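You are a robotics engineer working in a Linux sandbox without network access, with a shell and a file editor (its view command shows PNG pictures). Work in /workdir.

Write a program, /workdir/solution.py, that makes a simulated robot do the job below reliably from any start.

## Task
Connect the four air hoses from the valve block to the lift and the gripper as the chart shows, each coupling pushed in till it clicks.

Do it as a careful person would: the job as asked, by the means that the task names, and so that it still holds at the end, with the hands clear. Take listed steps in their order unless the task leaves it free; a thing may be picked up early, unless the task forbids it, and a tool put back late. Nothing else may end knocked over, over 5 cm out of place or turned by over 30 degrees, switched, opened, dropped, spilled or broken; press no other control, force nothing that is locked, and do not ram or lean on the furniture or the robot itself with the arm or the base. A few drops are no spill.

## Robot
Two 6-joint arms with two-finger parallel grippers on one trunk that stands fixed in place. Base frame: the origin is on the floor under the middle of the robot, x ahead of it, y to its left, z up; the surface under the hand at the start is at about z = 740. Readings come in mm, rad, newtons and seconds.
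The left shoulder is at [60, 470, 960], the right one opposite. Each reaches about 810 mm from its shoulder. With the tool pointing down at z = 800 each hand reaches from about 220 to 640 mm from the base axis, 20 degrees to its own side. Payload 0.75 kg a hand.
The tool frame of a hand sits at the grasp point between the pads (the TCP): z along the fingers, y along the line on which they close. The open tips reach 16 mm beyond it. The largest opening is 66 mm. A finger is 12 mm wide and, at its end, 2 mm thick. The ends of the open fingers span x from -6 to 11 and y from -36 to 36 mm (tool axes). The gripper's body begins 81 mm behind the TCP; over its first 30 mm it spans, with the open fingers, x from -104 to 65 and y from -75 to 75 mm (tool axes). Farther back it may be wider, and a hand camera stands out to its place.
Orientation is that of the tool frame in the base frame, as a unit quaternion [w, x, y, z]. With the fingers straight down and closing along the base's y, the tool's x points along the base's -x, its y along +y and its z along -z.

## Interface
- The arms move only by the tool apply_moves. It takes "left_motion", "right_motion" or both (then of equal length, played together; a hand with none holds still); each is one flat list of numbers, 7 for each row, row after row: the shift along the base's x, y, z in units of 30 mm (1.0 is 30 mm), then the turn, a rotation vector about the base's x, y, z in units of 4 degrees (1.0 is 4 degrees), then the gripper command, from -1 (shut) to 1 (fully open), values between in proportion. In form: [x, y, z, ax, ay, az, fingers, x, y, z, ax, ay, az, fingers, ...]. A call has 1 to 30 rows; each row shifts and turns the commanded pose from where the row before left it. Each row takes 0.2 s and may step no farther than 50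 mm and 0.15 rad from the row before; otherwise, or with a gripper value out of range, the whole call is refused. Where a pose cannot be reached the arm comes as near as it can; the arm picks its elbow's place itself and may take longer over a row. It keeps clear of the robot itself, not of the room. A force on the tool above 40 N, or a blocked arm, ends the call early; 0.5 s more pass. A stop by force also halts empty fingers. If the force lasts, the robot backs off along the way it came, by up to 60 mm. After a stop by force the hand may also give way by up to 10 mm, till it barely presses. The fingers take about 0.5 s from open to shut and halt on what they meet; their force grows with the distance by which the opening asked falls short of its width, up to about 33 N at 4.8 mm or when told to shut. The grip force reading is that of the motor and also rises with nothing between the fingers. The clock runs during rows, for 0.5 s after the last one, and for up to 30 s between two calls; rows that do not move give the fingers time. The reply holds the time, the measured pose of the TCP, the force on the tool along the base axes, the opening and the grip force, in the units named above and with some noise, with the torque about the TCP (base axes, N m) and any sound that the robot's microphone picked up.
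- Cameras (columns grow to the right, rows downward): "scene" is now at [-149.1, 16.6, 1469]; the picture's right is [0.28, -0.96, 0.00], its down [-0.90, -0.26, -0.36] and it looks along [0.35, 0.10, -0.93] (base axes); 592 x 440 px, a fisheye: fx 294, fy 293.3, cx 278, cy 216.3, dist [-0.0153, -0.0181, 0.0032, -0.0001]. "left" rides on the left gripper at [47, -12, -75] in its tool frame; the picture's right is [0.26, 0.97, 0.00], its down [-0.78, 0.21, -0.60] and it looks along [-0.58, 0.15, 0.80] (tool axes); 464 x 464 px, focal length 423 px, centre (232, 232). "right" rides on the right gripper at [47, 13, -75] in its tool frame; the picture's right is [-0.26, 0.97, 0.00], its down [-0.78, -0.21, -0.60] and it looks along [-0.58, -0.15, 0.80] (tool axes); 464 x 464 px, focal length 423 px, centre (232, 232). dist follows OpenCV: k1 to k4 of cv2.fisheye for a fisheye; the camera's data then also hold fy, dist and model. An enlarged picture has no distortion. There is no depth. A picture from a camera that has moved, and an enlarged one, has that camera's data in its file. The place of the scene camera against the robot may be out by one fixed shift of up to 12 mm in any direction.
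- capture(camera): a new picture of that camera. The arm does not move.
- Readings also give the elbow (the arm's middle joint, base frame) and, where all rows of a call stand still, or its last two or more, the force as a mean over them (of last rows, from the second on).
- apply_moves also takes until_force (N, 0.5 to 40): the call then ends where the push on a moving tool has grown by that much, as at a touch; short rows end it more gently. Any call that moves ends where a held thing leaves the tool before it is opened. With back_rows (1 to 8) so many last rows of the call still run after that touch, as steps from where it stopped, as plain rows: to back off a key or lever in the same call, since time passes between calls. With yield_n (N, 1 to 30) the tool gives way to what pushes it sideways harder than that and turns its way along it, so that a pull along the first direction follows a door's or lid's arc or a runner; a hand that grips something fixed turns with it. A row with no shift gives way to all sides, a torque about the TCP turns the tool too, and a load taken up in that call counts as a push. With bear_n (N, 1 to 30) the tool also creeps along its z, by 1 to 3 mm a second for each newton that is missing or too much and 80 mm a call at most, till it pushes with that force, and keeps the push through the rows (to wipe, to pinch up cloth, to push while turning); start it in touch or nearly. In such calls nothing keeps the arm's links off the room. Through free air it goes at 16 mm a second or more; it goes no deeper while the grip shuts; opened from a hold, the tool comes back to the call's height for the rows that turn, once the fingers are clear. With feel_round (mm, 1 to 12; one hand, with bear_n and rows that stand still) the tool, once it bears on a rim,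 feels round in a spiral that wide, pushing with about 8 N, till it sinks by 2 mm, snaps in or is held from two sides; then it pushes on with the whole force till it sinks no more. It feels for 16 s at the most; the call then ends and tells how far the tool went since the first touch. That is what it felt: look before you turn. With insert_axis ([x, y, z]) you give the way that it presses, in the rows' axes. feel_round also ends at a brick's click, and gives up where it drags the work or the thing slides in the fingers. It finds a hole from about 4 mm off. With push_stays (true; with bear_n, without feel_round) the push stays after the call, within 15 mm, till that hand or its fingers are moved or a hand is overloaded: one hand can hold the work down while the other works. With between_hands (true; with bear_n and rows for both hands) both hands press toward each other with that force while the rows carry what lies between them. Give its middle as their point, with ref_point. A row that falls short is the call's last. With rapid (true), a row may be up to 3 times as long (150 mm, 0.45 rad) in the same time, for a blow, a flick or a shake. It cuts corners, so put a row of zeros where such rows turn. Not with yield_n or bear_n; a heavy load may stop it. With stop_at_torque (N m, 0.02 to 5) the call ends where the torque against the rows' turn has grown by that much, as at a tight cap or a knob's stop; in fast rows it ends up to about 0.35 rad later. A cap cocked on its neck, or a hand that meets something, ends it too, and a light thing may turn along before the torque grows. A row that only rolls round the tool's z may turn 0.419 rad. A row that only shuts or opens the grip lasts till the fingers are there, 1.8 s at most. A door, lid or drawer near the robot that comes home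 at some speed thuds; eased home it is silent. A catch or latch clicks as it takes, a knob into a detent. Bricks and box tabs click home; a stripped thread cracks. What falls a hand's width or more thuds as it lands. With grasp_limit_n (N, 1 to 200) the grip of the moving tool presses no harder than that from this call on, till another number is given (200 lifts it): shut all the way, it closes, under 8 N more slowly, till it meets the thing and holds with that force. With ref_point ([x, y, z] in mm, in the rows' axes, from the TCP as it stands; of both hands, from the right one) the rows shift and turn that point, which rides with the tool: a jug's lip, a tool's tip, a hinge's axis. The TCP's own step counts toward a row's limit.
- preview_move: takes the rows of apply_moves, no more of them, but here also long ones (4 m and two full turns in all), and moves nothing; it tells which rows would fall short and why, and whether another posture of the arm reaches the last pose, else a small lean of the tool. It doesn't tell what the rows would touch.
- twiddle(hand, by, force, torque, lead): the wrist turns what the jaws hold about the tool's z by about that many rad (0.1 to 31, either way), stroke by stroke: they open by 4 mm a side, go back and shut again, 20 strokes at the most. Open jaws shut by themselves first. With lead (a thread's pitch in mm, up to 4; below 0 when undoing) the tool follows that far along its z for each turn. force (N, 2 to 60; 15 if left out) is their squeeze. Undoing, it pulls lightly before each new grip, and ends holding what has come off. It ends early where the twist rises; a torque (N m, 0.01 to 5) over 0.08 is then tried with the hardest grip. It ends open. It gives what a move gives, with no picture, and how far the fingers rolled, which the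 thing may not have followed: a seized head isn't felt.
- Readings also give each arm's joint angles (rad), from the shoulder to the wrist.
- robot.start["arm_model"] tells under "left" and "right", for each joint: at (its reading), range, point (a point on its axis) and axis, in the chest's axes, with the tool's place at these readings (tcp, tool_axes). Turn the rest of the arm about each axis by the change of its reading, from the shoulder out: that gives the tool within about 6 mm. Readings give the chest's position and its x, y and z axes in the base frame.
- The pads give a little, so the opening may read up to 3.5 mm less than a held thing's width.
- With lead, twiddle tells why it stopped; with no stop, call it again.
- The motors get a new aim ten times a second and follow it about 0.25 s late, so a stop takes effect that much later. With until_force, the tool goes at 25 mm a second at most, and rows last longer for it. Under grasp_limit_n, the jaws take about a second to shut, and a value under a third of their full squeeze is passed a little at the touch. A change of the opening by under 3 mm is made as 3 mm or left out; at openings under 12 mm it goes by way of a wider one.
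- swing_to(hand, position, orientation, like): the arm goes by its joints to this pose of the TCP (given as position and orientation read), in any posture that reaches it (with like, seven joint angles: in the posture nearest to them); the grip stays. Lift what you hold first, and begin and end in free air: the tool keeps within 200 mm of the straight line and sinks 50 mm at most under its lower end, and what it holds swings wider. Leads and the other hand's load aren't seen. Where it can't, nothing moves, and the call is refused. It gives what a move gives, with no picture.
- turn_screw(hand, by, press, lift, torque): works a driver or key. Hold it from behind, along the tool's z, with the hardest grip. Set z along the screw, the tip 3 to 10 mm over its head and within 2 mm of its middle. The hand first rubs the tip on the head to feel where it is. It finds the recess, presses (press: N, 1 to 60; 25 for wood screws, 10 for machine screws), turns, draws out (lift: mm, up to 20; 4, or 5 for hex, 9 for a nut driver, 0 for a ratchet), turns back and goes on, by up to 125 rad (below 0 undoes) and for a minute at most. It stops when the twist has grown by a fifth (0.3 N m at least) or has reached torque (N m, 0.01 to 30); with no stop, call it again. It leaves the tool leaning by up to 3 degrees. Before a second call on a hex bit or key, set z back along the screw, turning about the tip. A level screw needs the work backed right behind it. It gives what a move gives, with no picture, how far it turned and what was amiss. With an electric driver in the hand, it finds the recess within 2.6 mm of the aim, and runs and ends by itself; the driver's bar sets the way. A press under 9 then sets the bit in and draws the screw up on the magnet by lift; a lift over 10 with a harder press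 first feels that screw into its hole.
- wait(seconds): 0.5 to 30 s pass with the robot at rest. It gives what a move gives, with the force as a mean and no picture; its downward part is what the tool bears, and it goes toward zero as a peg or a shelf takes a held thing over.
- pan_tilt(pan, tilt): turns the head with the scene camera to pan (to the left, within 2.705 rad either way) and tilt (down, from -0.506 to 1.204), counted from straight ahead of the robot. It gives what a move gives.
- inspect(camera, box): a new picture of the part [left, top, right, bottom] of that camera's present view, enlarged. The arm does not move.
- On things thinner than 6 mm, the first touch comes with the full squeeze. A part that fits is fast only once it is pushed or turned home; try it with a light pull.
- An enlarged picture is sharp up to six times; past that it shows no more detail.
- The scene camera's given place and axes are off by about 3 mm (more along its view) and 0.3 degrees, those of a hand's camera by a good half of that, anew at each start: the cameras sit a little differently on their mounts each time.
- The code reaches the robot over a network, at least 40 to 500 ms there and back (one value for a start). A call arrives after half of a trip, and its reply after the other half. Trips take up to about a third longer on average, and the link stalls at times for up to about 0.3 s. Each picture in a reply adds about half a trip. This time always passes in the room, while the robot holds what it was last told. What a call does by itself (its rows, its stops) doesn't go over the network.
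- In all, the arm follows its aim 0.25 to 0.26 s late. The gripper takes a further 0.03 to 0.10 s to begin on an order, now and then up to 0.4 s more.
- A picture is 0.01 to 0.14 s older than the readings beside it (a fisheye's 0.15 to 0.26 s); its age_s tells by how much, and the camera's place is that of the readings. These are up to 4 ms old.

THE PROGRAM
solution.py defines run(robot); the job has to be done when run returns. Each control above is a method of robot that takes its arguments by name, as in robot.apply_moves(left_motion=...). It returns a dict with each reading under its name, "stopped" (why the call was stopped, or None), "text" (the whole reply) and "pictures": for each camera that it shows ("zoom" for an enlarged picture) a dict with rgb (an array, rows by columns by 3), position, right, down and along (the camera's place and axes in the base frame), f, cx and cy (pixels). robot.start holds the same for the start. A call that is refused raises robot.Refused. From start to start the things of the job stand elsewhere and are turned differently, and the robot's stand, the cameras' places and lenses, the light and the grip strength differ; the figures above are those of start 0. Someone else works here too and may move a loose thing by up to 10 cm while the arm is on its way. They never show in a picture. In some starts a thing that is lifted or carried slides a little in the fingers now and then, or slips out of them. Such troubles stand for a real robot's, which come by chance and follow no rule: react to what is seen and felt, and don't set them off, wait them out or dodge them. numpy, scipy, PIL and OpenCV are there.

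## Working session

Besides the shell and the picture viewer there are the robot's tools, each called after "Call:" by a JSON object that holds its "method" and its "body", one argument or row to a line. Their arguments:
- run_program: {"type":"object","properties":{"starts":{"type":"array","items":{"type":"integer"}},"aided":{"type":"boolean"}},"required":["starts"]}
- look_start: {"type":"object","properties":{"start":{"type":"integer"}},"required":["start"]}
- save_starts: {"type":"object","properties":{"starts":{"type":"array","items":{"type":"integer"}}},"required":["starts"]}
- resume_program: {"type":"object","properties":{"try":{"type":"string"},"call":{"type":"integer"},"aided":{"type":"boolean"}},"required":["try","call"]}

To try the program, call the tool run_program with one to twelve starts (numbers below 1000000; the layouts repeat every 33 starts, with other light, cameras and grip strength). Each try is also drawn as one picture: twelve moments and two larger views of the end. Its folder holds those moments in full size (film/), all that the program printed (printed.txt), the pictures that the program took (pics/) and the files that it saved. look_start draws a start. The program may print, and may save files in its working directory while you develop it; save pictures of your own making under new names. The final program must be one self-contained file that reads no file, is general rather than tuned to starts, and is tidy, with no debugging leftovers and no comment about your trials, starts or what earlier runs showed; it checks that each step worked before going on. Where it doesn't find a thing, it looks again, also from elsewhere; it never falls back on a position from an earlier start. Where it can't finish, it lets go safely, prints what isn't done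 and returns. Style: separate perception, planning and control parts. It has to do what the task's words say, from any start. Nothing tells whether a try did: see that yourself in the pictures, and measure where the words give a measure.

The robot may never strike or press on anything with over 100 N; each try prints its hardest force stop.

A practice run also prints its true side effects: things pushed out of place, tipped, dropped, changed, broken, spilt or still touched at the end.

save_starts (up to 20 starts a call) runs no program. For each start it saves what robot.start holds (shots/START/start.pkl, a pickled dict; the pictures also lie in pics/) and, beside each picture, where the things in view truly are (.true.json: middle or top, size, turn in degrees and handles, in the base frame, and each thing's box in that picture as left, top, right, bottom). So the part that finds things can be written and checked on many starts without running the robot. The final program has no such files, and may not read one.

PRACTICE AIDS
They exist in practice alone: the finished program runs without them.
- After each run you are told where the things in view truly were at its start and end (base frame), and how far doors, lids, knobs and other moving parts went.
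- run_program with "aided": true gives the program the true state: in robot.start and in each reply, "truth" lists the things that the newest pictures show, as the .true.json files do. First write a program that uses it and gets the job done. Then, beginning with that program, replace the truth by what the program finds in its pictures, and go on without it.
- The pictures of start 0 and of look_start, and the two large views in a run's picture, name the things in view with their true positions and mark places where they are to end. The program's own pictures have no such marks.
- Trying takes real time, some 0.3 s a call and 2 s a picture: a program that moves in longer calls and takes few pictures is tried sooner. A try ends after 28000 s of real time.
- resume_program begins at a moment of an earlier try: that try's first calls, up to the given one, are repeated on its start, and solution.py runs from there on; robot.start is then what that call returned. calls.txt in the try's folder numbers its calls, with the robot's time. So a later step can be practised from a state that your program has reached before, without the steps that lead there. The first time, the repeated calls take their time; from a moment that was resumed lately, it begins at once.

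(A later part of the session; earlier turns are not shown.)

```bash
cd /workdir && cat src/g_job.py
```

```text
# ======================================================================================
# The job
# ======================================================================================

CALIBRATION_VIEWS = [(10, -15), (-30, 5), (50, 5), (10, 25), (-35, 35), (70, 25), (-70, 10), (0, -40)]
BENCH_VIEWS = [(0, -25), (40, 0), (-40, 0), (0, 10), (80, -5), (-80, -5), (0, -48)]
AIR_VIEWS = [(-25, 45), (25, 45), (0, 25), (-50, 40), (50, 40)]
PATIENCE = 600.0                    # seconds for one hose in one round
FIRM_GAP = 10.0, 13.6               # what the fingers read on a hex body, from across its flats to across its corners
IDEAL_HOLDS = [ideal_hold(tilt) for tilt in PLUG_TILTS]
# Where the nipple is aimed in one try after another, along and across the line of sight.
NUDGES = [(0, 0), (0, 0), (0, 0), (1.4, 0), (-1.4, 0), (0, 1.1), (0, -1.1), (0, 0), (2.8, 0), (-2.8, 0),
          (1.2, 1.2), (-1.2, -1.2), (1.2, -1.2), (-1.2, 1.2), (4.2, 0), (-4.2, 0)]


class Job:
    """Each hose is lifted by one end, caught at the other by the second hand, and plugged in at both."""

    def __init__(self, robot):
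        chest = np.round(robot.start["chest position"])
        kinematics = {hand: Kinematics(robot.start["arm_model"][hand], chest) for hand in HANDS}
        self.calibration = Calibration(kinematics)
        self.driver = Driver(robot, self.calibration)
        self.arms = self.driver.arms
        self.eyes = Eyes(self.driver, self.calibration, robot.start)
        self.planner = Planner(kinematics, self.eyes.mounts)
        self.chart, self.wiring, self.plugged = None, {}, set()
        self.colour, self.failed_grasps = None, []

    # ---- What is known

    def socket(self, port):
        return self.calibration.blocks[port[0]].sockets()[port[1]]

    def open_sockets(self):
        return {port: self.socket(port) for port in self.wiring[self.colour] if port not in self.plugged}

    def plugged_end(self):
        """Where the present hose leaves the coupling that is plugged in already, if one is."""
        height = 2 * HEX_HALF + FERRULE_LENGTH
        return next((self.socket(port) + height * UP for port in self.wiring.get(self.colour, ()) if port in self.plugged), None)

    def holds(self):
        return {hand: arm.held for hand, arm in self.arms.items() if arm.held is not None}

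    def update_room(self):
        things = [box for block in self.calibration.blocks.values() for box in block.boxes()] + [self.chart.box()]
        bench, taken = self.calibration.bench, [self.socket(port) for port in self.plugged]
        self.planner.bench, self.planner.room = bench, Room.around(bench, things).with_couplings_in(taken)
        self.planner.airspace = self.planner.room.with_hoses_at(taken, bench)

    # ---- Moving

    def go(self, goals, speed=40.0):
        starts = {hand: arm.goal() for hand, arm in self.arms.items()}
        openings = {hand: max(arm.opening, 12) for hand, arm in self.arms.items()}
        self.driver.follow(self.planner.route(starts, goals, openings, self.holds(), self.plugged_end()), speed)
        if any(self.arms[hand].read("finger_gap") < 4 for hand in self.holds()):
            raise Setback("a coupling slipped out of the fingers")

    def posture_for(self, hand, position, axes):
        q = self.arms[hand].kinematics.solve(position, axes, 0.0)
        if q is None:
            raise Setback("a pose is out of reach")
        return q

    def park(self, hands):
        goals = {hand: self.planner.parked(hand) for hand in hands}
        goals = {hand: q for hand, q in goals.items() if np.abs(q - self.arms[hand].goal()).max() > 0.2}
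        if goals:
            self.go(goals)

    def let_go(self, hand, back=45):
        """Opens the fingers a little, draws them back and raises the hand."""
        arm = self.arms[hand]
        arm.held = None
        if arm.opening == 0:
            self.driver.grip(hand, RELEASE_OPENING)
        self.driver.follow({hand: self.planner.way_out(hand, arm.goal(), -back * arm.pose()[1][:, 2])}, 18)

    # ---- Getting to know the bench

    def survey(self):
        """Finds the three blocks and reads the chart, with the head turned another way if need be."""
        for pan, tilt in ((0, 0.9), (0, 0.8), (0.25, 0.85), (-0.25, 0.85)):
            self.eyes.turn_head(pan, tilt)
            self.calibration.blocks, self.calibration.sightings = self.locate_blocks(), []
            blocks = self.calibration.blocks
            views = {kind: self.eyes.close_up("scene", block.origin, 260) for kind, block in blocks.items()}
            if sum(self.calibration.add(view, 0.03, 2) for view in views.values()) < len(BLOCK_SHAPES):
                continue
            for aside, width in ((0, 660), (0, 900), (200, 660), (-200, 660)):
                view = self.eyes.close_up("scene", blocks["valve"].to_world([240, aside, 80]), width)
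                found = find_chart(view, self.calibration.bench)
                self.wiring = found and read_chart(view, *found, blocks, views) or {}
                if self.wiring:
                    self.chart = found[0]
                    return self.update_room()
        raise Setback("the blocks or the chart couldn't be made out")

    def locate_blocks(self):
        blocks = {}
        for x, y, width in ((420, 0, 700), (420, 150, 500), (420, -150, 500), (600, 0, 550), (420, 0, 900)):
            blocks = find_blocks(self.eyes.close_up("scene", np.array([x, y, BENCH_Z + BLOCK_HEIGHT]), width)) | blocks
            if len(blocks) == len(BLOCK_SHAPES):
                break
        return blocks

    def calibrate(self, hand):
        """Shows the blocks' labels to a hand's camera from several sides, which tells how its joints misread."""
        blocks, shoulder = self.calibration.blocks, self.arms[hand].kinematics.shoulder
        near = min((blocks[kind].origin for kind in ("lift", "gripper")), key=lambda origin: norm(origin - shoulder))
        accepted = 0
        for share, distance in ((0.5, 300), (0.2, 340), (0.7, 340)):
            target = near + share * (blocks["valve"].origin - near)
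            for q in self.planner.viewpoints(hand, target, distance, CALIBRATION_VIEWS):
                self.go({hand: q})
                accepted += self.calibration.add(self.eyes.picture(hand), 0.2)
                if accepted == 5:
                    self.update_room()
                    return self.park([hand])
        raise Setback(f"the {hand} hand's camera doesn't see the blocks")

    # ---- Taking hold

    def look_for(self, hand, spot, distance, attitudes):
        """Views of a spot and the present hose's loose couplings there; what is only glimpsed gets a second look."""
        def is_loose(c):
            return (min(c.tip[2], c.tail[2]) > self.calibration.bench - 5
                    and all(norm(c.middle - HEX_HALF * UP - self.socket(port)) > 12 for port in self.plugged))

        views, couplings = [], []
        for most in (4, 3):
            for q in itertools.islice(self.planner.viewpoints(hand, spot, distance, attitudes), most):
                self.go({hand: q})
                views.append(self.eyes.picture(hand))
                couplings = list(filter(is_loose, find_couplings(views, self.colour, spot)))
                clear = [c for c in couplings if clearly_seen(views, self.colour, c)]
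                if clear or colour_mask(views[0], self.colour).sum() < 50:
                    return views, clear
                if couplings and norm(couplings[0].middle - spot) > 30:
                    break
            else:
                break
            spot = couplings[0].middle
        return views, couplings

    def repeats_failure(self, grasp, coupling):
        """A cost for each like grasp that has failed."""
        position, axes = grasp.pose(coupling)
        return 5 * sum(norm(position - p) < 20 and norm(turn_vector(axes @ a.T)) < 25 * DEG for p, a in self.failed_grasps)

    def pick_up(self):
        """Takes a loose coupling of the present hose from where it lies."""
        self.park(HANDS)
        found = find_chart(self.eyes.close_up("scene", self.chart.point(0, 120), 720), self.calibration.bench)
        self.chart = found[0] if found else self.chart
        self.update_room()
        overviews = [self.eyes.close_up("scene", np.array([400, y, self.calibration.bench]), 620) for y in (0, 360, -360)]
        prospects = self.planner.prospects(HANDS, self.open_sockets(), IDEAL_HOLDS)
        options = []
        for rank, spot in enumerate(search_spots(overviews, self.colour, self.calibration.bench, self.chart)):
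            hand = "left" if spot[1] > 0 else "right"
            self.park([OTHER[hand]])
            self.arms[hand].opening = 66
            views, couplings = self.look_for(hand, spot, 240, BENCH_VIEWS)
            for coupling in couplings:
                grasp = self.planner.grasp(coupling, prospects, lambda g, c: self.repeats_failure(g, c) + clutter(views, g.swept(c)))
                if grasp is not None:
                    options.append((grasp, coupling, views))
            seen_enough = rank + len(couplings) >= len(self.open_sockets())
            if any(seen_enough or grasp.cost < min(prospects.values()) + 20 for grasp, *_ in options):
                break
        if not options:
            raise Setback("no coupling lies within reach")
        grasp, coupling, views = min(options, key=lambda option: option[0].cost)
        self.park([OTHER[grasp.hand]])
        self.take(grasp, coupling, views)

    def take(self, grasp, coupling, views):
        """Closes in on a coupling, looks at it again from close by, grips it and lifts it."""
        hand, arm, approach = grasp.hand, self.arms[grasp.hand], grasp.approach(coupling)

        def short_of_it(distance):
            position, axes = grasp.pose(coupling)
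            return self.posture_for(hand, position - distance * approach, axes)

        self.failed_grasps.append(grasp.pose(coupling))
        way_in = self.planner.way_out(hand, short_of_it(28), -17 * approach)[::-1]
        arm.opening = grasp.opening
        self.go({hand: way_in[0]})
        self.driver.follow({hand: way_in}, 20)
        close = self.eyes.close_up(hand, coupling.middle, 70)
        coupling = fit_coupling([view for view in views if view.camera == hand] + [close], self.colour, coupling,
                                near_to(coupling, 3.0, 0.1), (8, 5, 3, 1.5, 0.8))
        if support(close, self.colour, coupling, 1.5) < 0.5:
            raise Setback("the coupling isn't where it was")
        self.driver.settle(hand, short_of_it(16), approach, FINGERTIP, 1.5)
        self.driver.creep(hand, short_of_it(0), 7)
        self.driver.ease_off(hand)
        expected = coupling.seen_from(*arm.pose())
        if not FIRM_GAP[0] < self.driver.grip(hand, 0) < FIRM_GAP[1]:
            raise Setback("the fingers didn't close on the coupling's body")
        self.failed_grasps.pop()
        arm.held, arm.firm = expected, True
        self.driver.follow({hand: self.planner.way_out(hand, arm.goal())}, 20)

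    def take_other_end(self, holder):
        """Holds the hose up so that its other end hangs free, and takes that end with the other hand."""
        arm, taker, bench = self.arms[holder], OTHER[holder], self.calibration.bench
        shown = self.planner.dangling(holder, arm.held, np.array([330, 70 * SIDE[holder], bench + 215]))
        hanging = arm.held.moved(*arm.kinematics.pose(shown)).dangling_mate()
        prospects = self.planner.prospects([taker], self.open_sockets(), [arm.held] if pluggable(arm.held) else IDEAL_HOLDS)
        if self.arms[taker].held is None:
            x, y, _ = arm.coupling().dangling_mate().middle
            self.go({holder: self.planner.dangling(holder, arm.held, np.array([max(x, 280), y, bench + 200]))}, 30)
            self.go({holder: shown}, 20)
        else:
            heading = heading_of(hanging.middle - self.arms[taker].kinematics.shoulder)
            self.go({holder: shown, taker: self.posture_for(taker, hanging.middle + 25 * UP, tool_axes(heading, 35 * DEG))}, 25)
            self.let_go(taker)
        for roll in (0, 1.6, -1.6):
            if roll:
                # The hose is stiff enough to stay standing in an arch; tipped sideways it falls over.
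                self.park([taker])
                for q in (self.planner.rolled(holder, shown, roll), shown):
                    self.driver.follow({holder: [q]}, 25)
            self.wait_for_rest(hanging.middle)
            self.arms[taker].opening = 66
            views, couplings = self.look_for(taker, hanging.middle, 200, AIR_VIEWS)
            for coupling in couplings:
                room = self.planner.room.with_hose_over(coupling.middle)
                grasp = self.planner.grasp(coupling, prospects, self.repeats_failure, room=room)
                if grasp is not None:
                    return self.take(grasp, coupling, views)
        self.park([taker])
        self.lay_down(holder)
        raise Setback("the hose's free end didn't hang where it could be taken")

    def wait_for_rest(self, place):
        """Waits until the coupling that hangs there has stopped swinging."""
        for _ in range(6):
            self.driver.call("wait", seconds=10)
            views = [self.eyes.close_up("scene", place, 160) for _ in range(3)]
            patches = [thick_patches(view, self.colour, view.scale(place))[:1] for view in views]
            if all(patches) and np.ptp(patches, axis=0).max() < 0.8 * views[0].scale(place):
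                return

    def check_hold(self, hand):
        """Measures how the coupling sits in the fingers; returns that, or None if the hold is no good."""
        arm = self.arms[hand]
        seen = fit_held(self.eyes.close_up(hand, arm.coupling().middle, 56), self.colour, arm.held, arm.pose())
        arm.held = seen or arm.held
        arm.firm = arm.firm and seen is not None and arm.read("finger_gap") > FIRM_GAP[0]
        return arm.held if arm.firm else None

    def lay_down(self, hand, prospects=None):
        arm, anchor = self.arms[hand], self.plugged_end()
        q = self.planner.laying(hand, arm.held, arm.coupling().middle if anchor is None else anchor, prospects)
        way_in = self.planner.way_out(hand, q)[::-1]
        self.go({hand: way_in[0]})
        self.driver.follow({hand: way_in}, 15)
        self.let_go(hand)

    # ---- Plugging in

    def plug(self, hand, port, heading):
        arm, other, socket = self.arms[hand], OTHER[hand], self.socket(port)

        def nipple_at(point):
            return self.posture_for(hand, *upright_pose(arm.held, heading, point))

        goals = {hand: nipple_at(socket + HOVER_HEIGHT * UP)}
        if other in self.holds():
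            goals[other] = self.planner.escort(other, self.arms[other].held, socket, [goals[hand], nipple_at(socket)])
        self.go(goals, 30)
        self.driver.follow({hand: [nipple_at(socket + height * UP) for height in (100, 70, 40, 15)]}, 18)
        sightings, sides = [(socket, 0.4)], itertools.cycle((-SIDE[hand], SIDE[hand]))
        drift = 0.4 * direction(heading)        # how far from its aim the nipple tends to come down
        for nudge in NUDGES:
            for _ in range(2):
                sightings.append(self.sight_socket(hand, socket, heading, next(sides)))
                if max(clarity for _, clarity in sightings) > 0.7:
                    break
            places, clarities = zip(*sightings)
            mouth = np.average(places, axis=0, weights=np.power(clarities, 8))
            aim = mouth + turn_z(heading) @ [*nudge, 0]
            self.driver.settle(hand, nipple_at(aim - drift + 3 * UP), -UP, arm.held.tip, 0.8)
            self.driver.creep(hand, nipple_at(aim - drift - 3 * UP), 3)
            drift = np.clip(drift + 0.4 * level(arm.coupling().tip - aim), -2, 2)
            entered = self.feel_for_bore(hand, aim, heading)
            if entered and self.push_home(hand, mouth, heading):
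                return self.leave_plugged(hand, port)
            self.withdraw(hand, mouth, heading)
            self.driver.follow({hand: [nipple_at(aim + 10 * UP)]}, 5)
            if entered:
                self.driver.follow({hand: self.planner.stir(hand, arm.held, arm.goal())}, 8)
        arm.firm = False
        raise Setback("the coupling won't go into its socket")

    def sight_socket(self, hand, socket, heading, side):
        """Measures the held coupling and the socket from a little short of it and aside, where both are in view."""
        arm, place = self.arms[hand], socket + turn_z(heading) @ [-14, 10 * side, 7]
        self.driver.settle(hand, self.posture_for(hand, *upright_pose(arm.held, heading, place)), -UP, arm.held.tip, 2)
        if self.planner.insertion(hand, self.check_hold(hand), socket, self.planner.room, heading)[1] is None:
            raise Setback("the coupling has shifted in the fingers")
        return find_socket(self.eyes.close_up(hand, socket, 30), socket)

    def press(self, hand, over, heading, force, rock=np.zeros(3)):
        """Bears on the held coupling, upright or rocked a little; returns where its nipple gets to."""
        return self.driver.bear(hand, over, turn(rock) @ upright_pose(self.arms[hand].held, heading, over)[1], force)

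    def feel_for_bore(self, hand, aim, heading):
        """Presses lightly; tells whether the nipple sinks in, as it doesn't where it rests on the rim."""
        rim = self.press(hand, aim, heading, 4)[2]
        return any(self.press(hand, aim, heading, force)[2] < max(rim - 1.4, aim[2] - 4) for force in (8, 11, 4))

    def push_home(self, hand, mouth, heading):
        """Pushes ever harder until the latch clicks, eases off and looks; tells whether the coupling is seated."""
        arm, clicks = self.arms[hand], self.driver.clicks
        rocks = [np.zeros(3)] + [2 * DEG * direction(quarter * np.pi / 2) for quarter in range(4)]
        for pushes in (itertools.product((11, 14, 17, 20), rocks[:1]), itertools.product((18, 23), rocks)):
            centre = arm.coupling().tip
            for force, rock in pushes:
                tip = self.press(hand, centre, heading, force, rock)
                if self.driver.clicks > clicks:
                    # The click comes as the catch is passed, a little before the coupling is seated.
                    self.press(hand, self.press(hand, tip, heading, 15), heading, 1)
                    proud = protrusion(self.eyes.close_up(hand, mouth + HEX_HALF * UP, 56), self.colour, mouth)
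                    return proud is None or proud < 1
                if force > 11 and mouth[2] - tip[2] < 4.5:
                    return False
            self.press(hand, centre, heading, 4)
            if not pluggable(self.check_hold(hand)):
                break
        return False

    def withdraw(self, hand, mouth, heading):
        """Eases a coupling that hasn't latched out of the socket."""
        for force in (0, -3, -6, -9, -3, -12, -6, -15):
            if self.press(hand, self.arms[hand].coupling().tip, heading, force)[2] > mouth[2] - 4.5:
                return
        self.let_go(hand, back=120)
        raise Setback("the coupling is stuck part of the way in")

    def leave_plugged(self, hand, port):
        """Draws the hand well back before it rises, so that it doesn't catch the hose."""
        self.plugged.add(port)
        self.update_room()
        self.let_go(hand, back=120)
        self.park([hand])

    def inspect_plugs(self):
        """Looks over all plugged couplings and strikes off any that no longer sits in its socket."""
        self.park(HANDS)
        views = {kind: self.eyes.close_up("scene", self.calibration.blocks[kind].to_world([25, 0, 30]), 230)
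                 for kind in {kind for kind, _ in self.plugged}}
        for colour, ports in self.wiring.items():
            for port in self.plugged.intersection(ports):
                proud = protrusion(views[port[0]], colour, self.socket(port))
                if proud is None or proud > 2.5:
                    print(f"{colour} hose: a coupling has come loose")
                    self.plugged.remove(port)
        self.update_room()

    # ---- The order of things

    def advance(self):
        """Takes the next step for the present hose, by what the hands hold and what is plugged in."""
        sockets, holders = self.open_sockets(), list(self.holds())
        if not holders:
            return self.pick_up()
        if len(holders) < len(sockets):
            return self.take_other_end(holders[0])
        plan = self.planner.pairing({hand: [self.check_hold(hand)] for hand in holders}, sockets)
        possible = [step for step in plan if step[0] < HOPELESS]
        if len(possible) < len(holders) == 2:
            at_best = self.planner.pairing({hand: IDEAL_HOLDS for hand in holders}, sockets)
            if sum(step[0] < HOPELESS for step in at_best) > len(possible):
                return self.take_other_end(OTHER[plan[-1][1]])
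        if possible:
            return self.plug(*possible[-1][1:])
        return self.lay_down(holders[0], self.planner.prospects(HANDS, sockets, IDEAL_HOLDS))

    def recover(self):
        """Brings both hands back into free air; one that has lost its coupling is opened and parked."""
        for hand, arm in self.arms.items():
            with contextlib.suppress(Setback):
                self.driver.take_over(hand)
            if arm.held is not None and arm.read("finger_gap") > 4:
                self.driver.follow({hand: self.planner.way_out(hand, arm.goal())}, 15)
            elif arm.opening < 66:
                self.let_go(hand)
        self.park(set(HANDS) - set(self.holds()))

    def connect(self, colour):
        self.colour, self.failed_grasps, troubled = colour, [], False
        deadline = self.driver.time + PATIENCE
        for _ in range(24):
            try:
                if troubled:
                    self.recover()
                    troubled = False
                if not self.open_sockets():
                    return
                if self.driver.time > deadline:
                    break
                self.advance()
            except Setback as setback:
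                print(f"{colour} hose: {setback}")
                troubled = True
        self.put_away()

    def put_away(self):
        """Lays down whatever is held and takes the hands clear."""
        with contextlib.suppress(Setback):
            self.recover()
        for hand in self.holds():
            with contextlib.suppress(Setback):
                if len(self.holds()) == 1:
                    self.lay_down(hand)
            with contextlib.suppress(Setback):
                self.let_go(hand)
                self.park([hand])

    def work(self):
        for hand in HANDS:
            self.driver.take_over(hand)
        self.park(HANDS)
        self.survey()
        for hand in HANDS:
            self.calibrate(hand)

        def urgency(colour):
            """Each outer valve port before its neighbour, whose hose droops over it; the farther side first."""
            across = BLOCK_SHAPES["valve"]["ports"][self.wiring[colour][0][1]]
            return across * self.calibration.blocks["valve"].origin[1] < 0, -abs(across)

        for _ in range(3):
            for colour in sorted(self.wiring, key=urgency):
                self.connect(colour)
            self.inspect_plugs()
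            if len(self.plugged) == 2 * len(self.wiring):
                return

    def report(self):
        missing = [f"{colour} hose to {kind} port {index + 1}" for colour, ports in self.wiring.items()
                   for kind, index in ports if (kind, index) not in self.plugged]
        if not self.wiring:
            print("Not done: no hose is connected.")
        else:
            print(f"Not done: {', '.join(missing)}." if missing else "All four hoses are connected.")


def run(robot):
    job = Job(robot)
    try:
        job.work()
    except Setback as setback:
        print(f"Stopped: {setback}")
        job.put_away()
    job.report()
```

```bash
cd /workdir && cat mk.sh && cat dev/drops.py && cat dev/trace.py && cat src/f_arm.py
```

```text
#!/bin/bash
cd /workdir; if [ "$1" = final ]; then cat src/*.py > solution.py; else cat src/*.py dev/trace.py $@ > solution.py; fi; python3 -m pyflakes solution.py 2>/dev/null | head; python3 -c "import ast;ast.parse(open('solution.py').read())"

# ---- development only: lets couplings go on purpose, to practise the recovery
import os
_ST=int(re.findall(r'\d+',os.path.basename(os.getcwd()))[-1]) if re.findall(r'\d+',os.path.basename(os.getcwd())) else -1
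def _drop(j,hand,why):
    _say('INJECT',why,hand); j.driver.grip(hand,20); j.driver.call('wait',seconds=1); j.driver.grip(hand,0); _G['sb']=_G.get('sb',0)-1
    raise Setback('let go for practice')
_done=set(); _ss0=Job.sight_socket; _w0=Job.wait_for_rest
def _sight(j,hand,socket,heading,side):
    if _INJ(j) and j.plugged_end() is not None and j.colour not in _done:
        _done.add(j.colour); a=j.arms[hand]
        j.driver.follow({hand:j.planner.line(hand,a.goal(),(10,60,100,30)[(len(_done)+_ST)%4]*UP)},15); _drop(j,hand,'second')
    return _ss0(j,hand,socket,heading,side)
def _wait(j,place):
    if _INJ(j) and len(j.plugged)==(2,4,6)[_ST%3] and j.colour not in _done and len(j.holds())==1:
        _done.add(j.colour); _drop(j,list(j.holds())[0],'whole')
    return _w0(j,place)
_INJ=lambda j:100<=_ST<200
Job.sight_socket=_sight; Job.wait_for_rest=_wait

# ---- development only
import sys, pickle, time, traceback; sys.path.insert(0,'/workdir/dev')
from rec import Rec, Enough
_LIMITS=dict(limit=1500,wall=3300); _MAXSET=5
_run=run; _G={}
def _fmt(v):
    if isinstance(v,Coupling): return f"C{v.middle.round(1)}{v.axis.round(2)}"
    if isinstance(v,Grasp): return f"G({v.hand[0]} in{v.inward.round(2)} t{v.tilt/DEG:.0f} f{v.flip} o{v.opening} c{v.cost:.1f})"
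    if isinstance(v,View): return f"V{getattr(v,'idx','')}"
    if isinstance(v,np.ndarray): return str(v.round(1)) if v.size<=3 else ''
    if isinstance(v,float): return f"{v:.2f}"
    if isinstance(v,list) and len(v)>4: return ''
    if isinstance(v,(list,tuple)): return '('+' '.join(map(_fmt,v))+')'
    if isinstance(v,dict): return '' if len(v)>4 else '{'+' '.join(f"{_fmt(k)}:{_fmt(x)}" for k,x in v.items())+'}'
    if isinstance(v,(str,int,bool,type(None),np.bool_)): return str(v)
    return ''
def _say(*a):
    r=_G['robot']; print(f"{r.n:4d} {r.last['time_s']:6.1f} p{r.npic}",*a,file=_G['f'],flush=True)
def _trace(cls,name,before=True,after=False,extra=None):
    g=globals(); f=getattr(cls,name) if cls else g[name]
    def w(*a,**k):
        if before: _say(name,*map(_fmt,a)); _G['robot'].tag=name
        r=f(*a,**k)
        if after: _say('  ',name,'' if before else ' '.join(map(_fmt,a)),'->',_fmt(r),extra(r,*a) if extra else '')
        return r
    setattr(cls,name,w) if cls else g.__setitem__(name,w)
def _truth(job,p):
    T=[t for t in (_G['robot'].last.get('truth') or []) if t['name']==f'{job.colour} coupling' and norm(np.array(t['centre'])-p)<60]
    return ' '.join(f"T{t['centre']} {t['tilt']}" for t in T[:1])
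def _bear(r,d,hand,over,axes,force):
    a=d.arms[hand]; j=_G['job']; F=a.read('mean force' if hand+'_mean force' in a.reply else 'contact_force')
    return f"d{(r-_G['mouth']).round(1)} rot{(turn_vector(a.pose()[1]@axes.T)/DEG).round(1)} F{F.round(0)} gap{a.read('finger_gap')} clk{d.clicks} "+_truth(j,r)
def _settle(r,d,hand,q,heading,point,tol):
    a=d.arms[hand]; P,Q=a.pose(); p,R=a.kinematics.pose(q)
    return f"miss{(P+Q@point-p-R@point).round(1)} trim{(a.trim*1000).round(1)} way{a.way}"
for n in 'pick_up take take_other_end lay_down plug recover connect let_go calibrate inspect_plugs'.split(): _trace(Job,n)
_trace(Job,'look_for',False,True)
_trace(Job,'check_hold',False,True,lambda r,j,h:f"tilt{np.arctan2(j.arms[h].held.axis[2],j.arms[h].held.axis[0])/DEG:.1f} along{(FINGERTIP-j.arms[h].held.middle)@j.arms[h].held.axis:.1f} tip{j.arms[h].held.tip.round(1)}")
_trace(Job,'wait_for_rest',False,True)
_trace(Driver,'grip',False,True,lambda r,d,h,o:f"miss{(d.arms[h].pose()[0]-d.arms[h].kinematics.pose(d.arms[h].goal())[0]).round(1)}")
_trace(None,'find_socket',False,True,lambda r,v,e:str((r[0]-e).round(1)))
_trace(None,'protrusion',False,True); _trace(Planner,'stir'); _trace(Planner,'rolled'); _trace(Job,'withdraw')
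_b=Driver.bear
def _bb(d,hand,over,axes,force):
    r=_b(d,hand,over,axes,force); _say('    bear',force,_bear(r,d,hand,over,axes,force)); return r
Driver.bear=_bb
_s=Driver.settle
def _ss(*a):
    n=_G['robot'].n; r=_s(*a); _say('    settle',_G['robot'].n-n,_settle(r,*a)); return r
Driver.settle=_ss
_trace(Driver,'creep',False,True,lambda r,d,h,q,n:f"miss{(d.arms[h].pose()[0]-d.arms[h].kinematics.pose(q)[0]).round(1)}")
_p=Job.feel_for_bore
def _pp(j,hand,mouth,axes):
    _G['mouth']=mouth; _say('  feel_begin'); r=_p(j,hand,mouth,axes); _say('  feel_for_bore',r); return r
Job.feel_for_bore=_pp
_trace(Job,'push_home',False,True)
_v=Eyes.view
def _vv(e,c,p):
    v=_v(e,c,p); r=_G['robot']; v.idx=r.npic-1; j=_G['job']
    r.log[-1].update(pose=(v.position,v.axes),colour=j.colour,tool={h:a.pose() for h,a in j.arms.items()},held={h:(k.middle,k.axis,k.corner) for h,k in j.holds().items()})
    return v
Eyes.view=_vv
_i=Job.__init__
def _ii(j,robot): _G['job']=j; _i(j,robot)
Job.__init__=_ii
def _si(s,*a):
    Exception.__init__(s,*a); _say('SETBACK',*a); _G['sb']=_G.get('sb',0)+1
    if _G['sb']>_MAXSET: raise Enough()
Setback.__init__=_si
def run(robot):
    robot=_G['robot']=Rec(robot,**_LIMITS); _G['f']=open('trace.txt','w'); robot.say=_say
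    try: _run(robot)
    except Enough: print('cut off by the development guard')
    except Exception: _say(traceback.format_exc()); print(traceback.format_exc()[-300:])
    finally:
        j=_G['job']; _say('END cpu',round(time.process_time()),'wall',round(time.time()-robot.t0),'plugged',len(j.plugged)); robot.save(); pickle.dump((list(j.calibration.blocks),j.calibration.pack()),open('cal.pkl','wb'))


# ======================================================================================
# Control: arms
# ======================================================================================

class Arm:
    """Readings and command of one arm. Postures are true ones, that is, with the calibration applied."""

    STIFFNESS = np.array([58.0, 280.0, 240.0, 57.0, 57.0, 57.0]) * 1000     # N mm for one rad

    def __init__(self, hand, calibration, reply):
        self.hand, self.calibration, self.kinematics = hand, calibration, calibration.kinematics[hand]
        self.take_in(reply)
        self.opening = float(self.read("finger_gap"))
        self.held = None                # the coupling between the fingers, in the tool's frame
        self.firm = False               # whether it is held well enough for plugging
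        self.anchor()

    def anchor(self):
        """Notes that the robot's command equals the measured pose, as it does after a stop."""
        self.command, self.commanded_pose, self.aim = self.read_joints(), self.read_pose, self.read_joints()
        self.way, self.trim = np.zeros(6), np.zeros(6)

    def read(self, name):
        return np.array(self.reply[f"{self.hand}_{name}"], float)

    def take_in(self, reply):
        self.reply = reply
        self.read_pose = self.read("position"), Rotation.from_quat(np.roll(self.read("orientation"), -1)).as_matrix()

    def read_joints(self):
        """The joint readings, refined with the more finely read pose of the tool."""
        q = self.read("joint angles")[JOINTS]
        return q + self.kinematics.step(q, *self.read_pose, damping=150.0)

    def pose(self):
        return self.calibration.true_pose(self.hand, self.read_joints(), *self.read_pose)

    def posture(self):
        return self.read_joints() + self.calibration.offsets(self.hand)

    def goal(self):
        """The posture that the present command stands for."""
        return self.aim + self.calibration.offsets(self.hand)

    def coupling(self):
        return self.held.moved(*self.pose())

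    def sag_and_slack(self, q):
        """How far gravity bends each joint, and how far friction holds it back."""
        k = self.kinematics
        elbow, wrist, tcp, _, _ = k.chain(q)
        levers = np.diff([k.shoulder, elbow, wrist, tcp], axis=0) @ direction(q[0] * k.sign[0]) / [300, 300, 200]
        sag = np.r_[0, levers @ [15, 10.3, 5.5], levers @ [0, 10.9, 0.85], -0.039 * k.jacobian(q)[2, 3:5], 0]
        return sag / 1000, np.array([5.7, max(0.66 * abs(sag[1]), 4), 6.9, 2, 1.5, 4]) / 1000

    def command_for(self, q, way=None):
        """The command that brings the arm to posture q; `way` is the sense in which each joint gets there."""
        aim = q - self.calibration.offsets(self.hand)
        if way is None:
            way = np.where(np.abs(aim - self.aim) > 2e-4, np.sign(aim - self.aim), self.way)
        self.trim = np.where(way == self.way, self.trim, 0)
        self.aim, self.way = aim, way
        sag, slack = self.sag_and_slack(q)
        return np.clip(aim - sag + way * slack + self.trim, self.kinematics.low + 0.01, self.kinematics.high - 0.01)

    def way_toward(self, q, heading):
        """The sense in which each joint turns when the tool moves in this direction; 0 if it hardly turns."""
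        position, axes = self.kinematics.pose(q)
        rates = self.kinematics.step(q, position + heading, axes)
        return np.sign(rates) * (np.abs(rates) > 2e-4)


class Driver:
    """All calls to the robot go through here."""

    def __init__(self, robot, calibration):
        self.robot, self.clicks, self.time = robot, 0, robot.start["time_s"]
        self.arms = {hand: Arm(hand, calibration, robot.start) for hand in HANDS}

    def call(self, name, **arguments):
        try:
            reply = getattr(self.robot, name)(**arguments)
        except self.robot.Refused as refusal:
            raise Setback(f"{name} was refused: {refusal}") from refusal
        self.clicks += bool(re.search(r"heard:.*(snap|click)", reply.get("text") or ""))
        if "left_position" in reply:
            self.time = reply["time_s"]
            for arm in self.arms.values():
                arm.take_in(reply)
        return reply

    def take_over(self, hand):
        """Sets the robot's command to a known one, under which the arm stays where it is."""
        arm = self.arms[hand]
        command = arm.command_for(arm.posture(), np.zeros(6))
        position, axes = arm.kinematics.pose(command)
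        self.call("swing_to", hand=hand, position=position.tolist(), like=np.insert(command, 2, 0).tolist(),
                  orientation=np.roll(Rotation.from_matrix(axes).as_quat(), 1).tolist())
        arm.command, arm.commanded_pose = command, (position, axes)

    def rows(self, hand, commands):
        arm = self.arms[hand]
        poses = [arm.commanded_pose] + [arm.kinematics.pose(command) for command in commands]
        return np.array([[*(p1 - p0) / 30, *turn_vector(r1 @ r0.T) / (4 * DEG), np.clip(arm.opening / 33 - 1, -1, 1)]
                         for (p0, r0), (p1, r1) in zip(poses, poses[1:])])

    def send(self, commands):
        """Plays the joint commands of one or both hands, splitting steps that are too long for one row."""
        rows = np.array([self.rows(hand, joints) for hand, joints in commands.items()])
        parts = 1 + np.int32(np.maximum(norm(rows[..., :3]) / 1.5, norm(rows[..., 3:6]) / 1.9).max(axis=0))
        commands = {hand: np.vstack([np.linspace(a, b, count + 1)[1:] for a, b, count
                                     in zip([self.arms[hand].command, *joints], joints, parts)])
                    for hand, joints in commands.items()}
        for first in range(0, parts.sum(), 30):
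            batch = {hand: joints[first:first + 30] for hand, joints in commands.items()}
            reply = self.call("apply_moves", **{f"{hand}_motion": self.rows(hand, joints).ravel().tolist()
                                                for hand, joints in batch.items()})
            for hand, joints in batch.items():
                arm = self.arms[hand]
                arm.command, arm.commanded_pose = joints[-1], arm.kinematics.pose(joints[-1])
            if reply["stopped"] or "out of reach" in reply["text"]:
                for hand in batch:
                    self.arms[hand].anchor()
                raise Setback(reply["stopped"] or "a pose was out of reach")

    def follow(self, paths, speed=35.0):
        """Takes one or both arms along their paths, at up to `speed` mm a row, easing in and out."""
        def lengths(hand):
            poses = [self.arms[hand].kinematics.pose(q) for q in paths[hand]]
            return [max(norm(p1 - p0), 280 * norm(turn_vector(r1 @ r0.T)), 180 * np.abs(change).max(), 1e-3)
                    for (p0, r0), (p1, r1), change in zip(poses, poses[1:], np.diff(paths[hand], axis=0))]

        paths = {hand: np.array([self.arms[hand].goal(), *path]) for hand, path in paths.items()}
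        covered = np.cumsum([0, *np.max([lengths(hand) for hand in paths], axis=0)])
        count = int(1.5 * covered[-1] / speed) + 3
        legs = math.ceil(count / 26)
        t = np.linspace(0, 1, math.ceil(count / legs) + 1)[1:]
        for leg in range(legs):
            marks = (leg + np.r_[t * t * (3 - 2 * t), 1, 1]) / legs * covered[-1]
            self.send({hand: [self.arms[hand].command_for(np.array([np.interp(mark, covered, joint) for joint in path.T]))
                              for mark in marks] for hand, path in paths.items()})

    def settle(self, hand, q, heading, point, tolerance):
        """Brings a point of the tool to its place in posture q, each joint's slack taken up for a move on."""
        arm = self.arms[hand]
        position, axes = arm.kinematics.pose(q)
        way = np.where(arm.way_toward(q, heading) < 0, -1.0, 1.0)
        back = way * (2 * arm.sag_and_slack(q)[1] + 0.003)
        for gain in (0.9, 0.6, 0.5, 0.4, 0.4):
            command = arm.command_for(q, way)
            self.send({hand: [command - back * share for share in (1, 1, 0.6, 0.3, 0.12, 0, 0, 0)]})
            here, turned = arm.pose()
            arm.trim += gain * arm.kinematics.step(arm.posture(), position, axes)
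            miss = here + turned @ point - position - axes @ point
            if norm(miss - 0.6 * heading * (heading @ miss)) < tolerance:
                return

    def creep(self, hand, q, rows):
        """Goes on from `settle` to a posture close by."""
        arm = self.arms[hand]
        shares = np.r_[np.sin(np.linspace(0, np.pi / 2, rows + 1)[1:]), 1, 1]
        way = arm.way_toward(q, unit(arm.kinematics.pose(q)[0] - arm.kinematics.pose(arm.goal())[0]))
        self.send({hand: [arm.command_for(step, way) for step in arm.goal() + np.outer(shares, q - arm.goal())]})

    def ease_off(self, hand):
        """Stops pressing on whatever the hand has come down on."""
        arm = self.arms[hand]
        if arm.read("contact_force")[2] > 9:
            self.send({hand: [arm.command_for(arm.posture(), arm.way)] * 2})

    def grip(self, hand, opening):
        """Sets the fingers and returns the opening that they reach."""
        arm = self.arms[hand]
        arm.opening = opening
        self.send({hand: [arm.command] * 3})
        return float(arm.read("finger_gap"))

    def bear(self, hand, over, axes, force):
        """Pushes the held coupling down with this force (below zero: pulls), keeping its nipple over a point.

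        The joints are springs, so a force is a command that lies beyond the pose. Returns the nipple's place."""
        arm = self.arms[hand]
        tip = np.r_[over[:2], arm.coupling().tip[2]]
        q = arm.posture()
        q = q + arm.kinematics.step(q, tip - axes @ arm.held.tip, axes)
        command = arm.command_for(q, np.sign(force) * arm.way_toward(q, -UP))
        command = command - force * arm.kinematics.jacobian(q, tip)[2] / arm.STIFFNESS
        self.send({hand: [(arm.command + command) / 2] + [command] * 3})
        return arm.coupling().tip


# ======================================================================================
# Control: cameras
# ======================================================================================

class Eyes:
    """Takes pictures and hands them over as calibrated views."""

    def __init__(self, driver, calibration, start):
        self.driver, self.calibration = driver, calibration
        self.whole = {camera: View(camera, picture) for camera, picture in start["pictures"].items()}
        self.mounts = {}
        for hand, arm in driver.arms.items():
            position, axes = arm.read_pose
            self.mounts[hand] = axes.T @ (self.whole[hand].read_position - position), axes.T @ self.whole[hand].read_axes

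    def view(self, camera, picture):
        view = View(camera, picture)
        if camera in HANDS:
            # A hand's picture also tells where that hand has come to rest since the last reading.
            arm, (place, mount) = self.driver.arms[camera], self.mounts[camera]
            axes = view.read_axes @ mount.T
            arm.read_pose = view.read_position - axes @ place, axes
            view.joints = arm.read_joints()
        return self.calibration.correct(view)

    def picture(self, camera):
        return self.view(camera, self.driver.call("capture", camera=camera)["pictures"][camera])

    def turn_head(self, pan, tilt):
        self.driver.call("pan_tilt", pan=pan, tilt=tilt)
        self.driver.call("wait", seconds=0.5)
        self.whole["scene"] = self.picture("scene")

    def close_up(self, camera, point, width):
        """An enlarged picture of so many millimetres round a point."""
        whole = self.whole[camera]
        if camera in HANDS:
            arm, (place, mount) = self.driver.arms[camera], self.mounts[camera]
            position, axes = arm.read_pose
            whole.read_position, whole.read_axes, whole.joints = position + axes @ place, axes @ mount, arm.read_joints()
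        self.calibration.correct(whole)
        half = min(width / 2 * whole.focal[0] / norm(point - whole.position), whole.size.min() / 2 - 1)
        middle = np.clip(whole.project(point), half + 0.5, whole.size - half - 0.5)
        reply = self.driver.call("inspect", camera=camera, box=np.r_[middle - half, middle + half].tolist())
        return self.view(camera, reply["pictures"]["zoom"])
```

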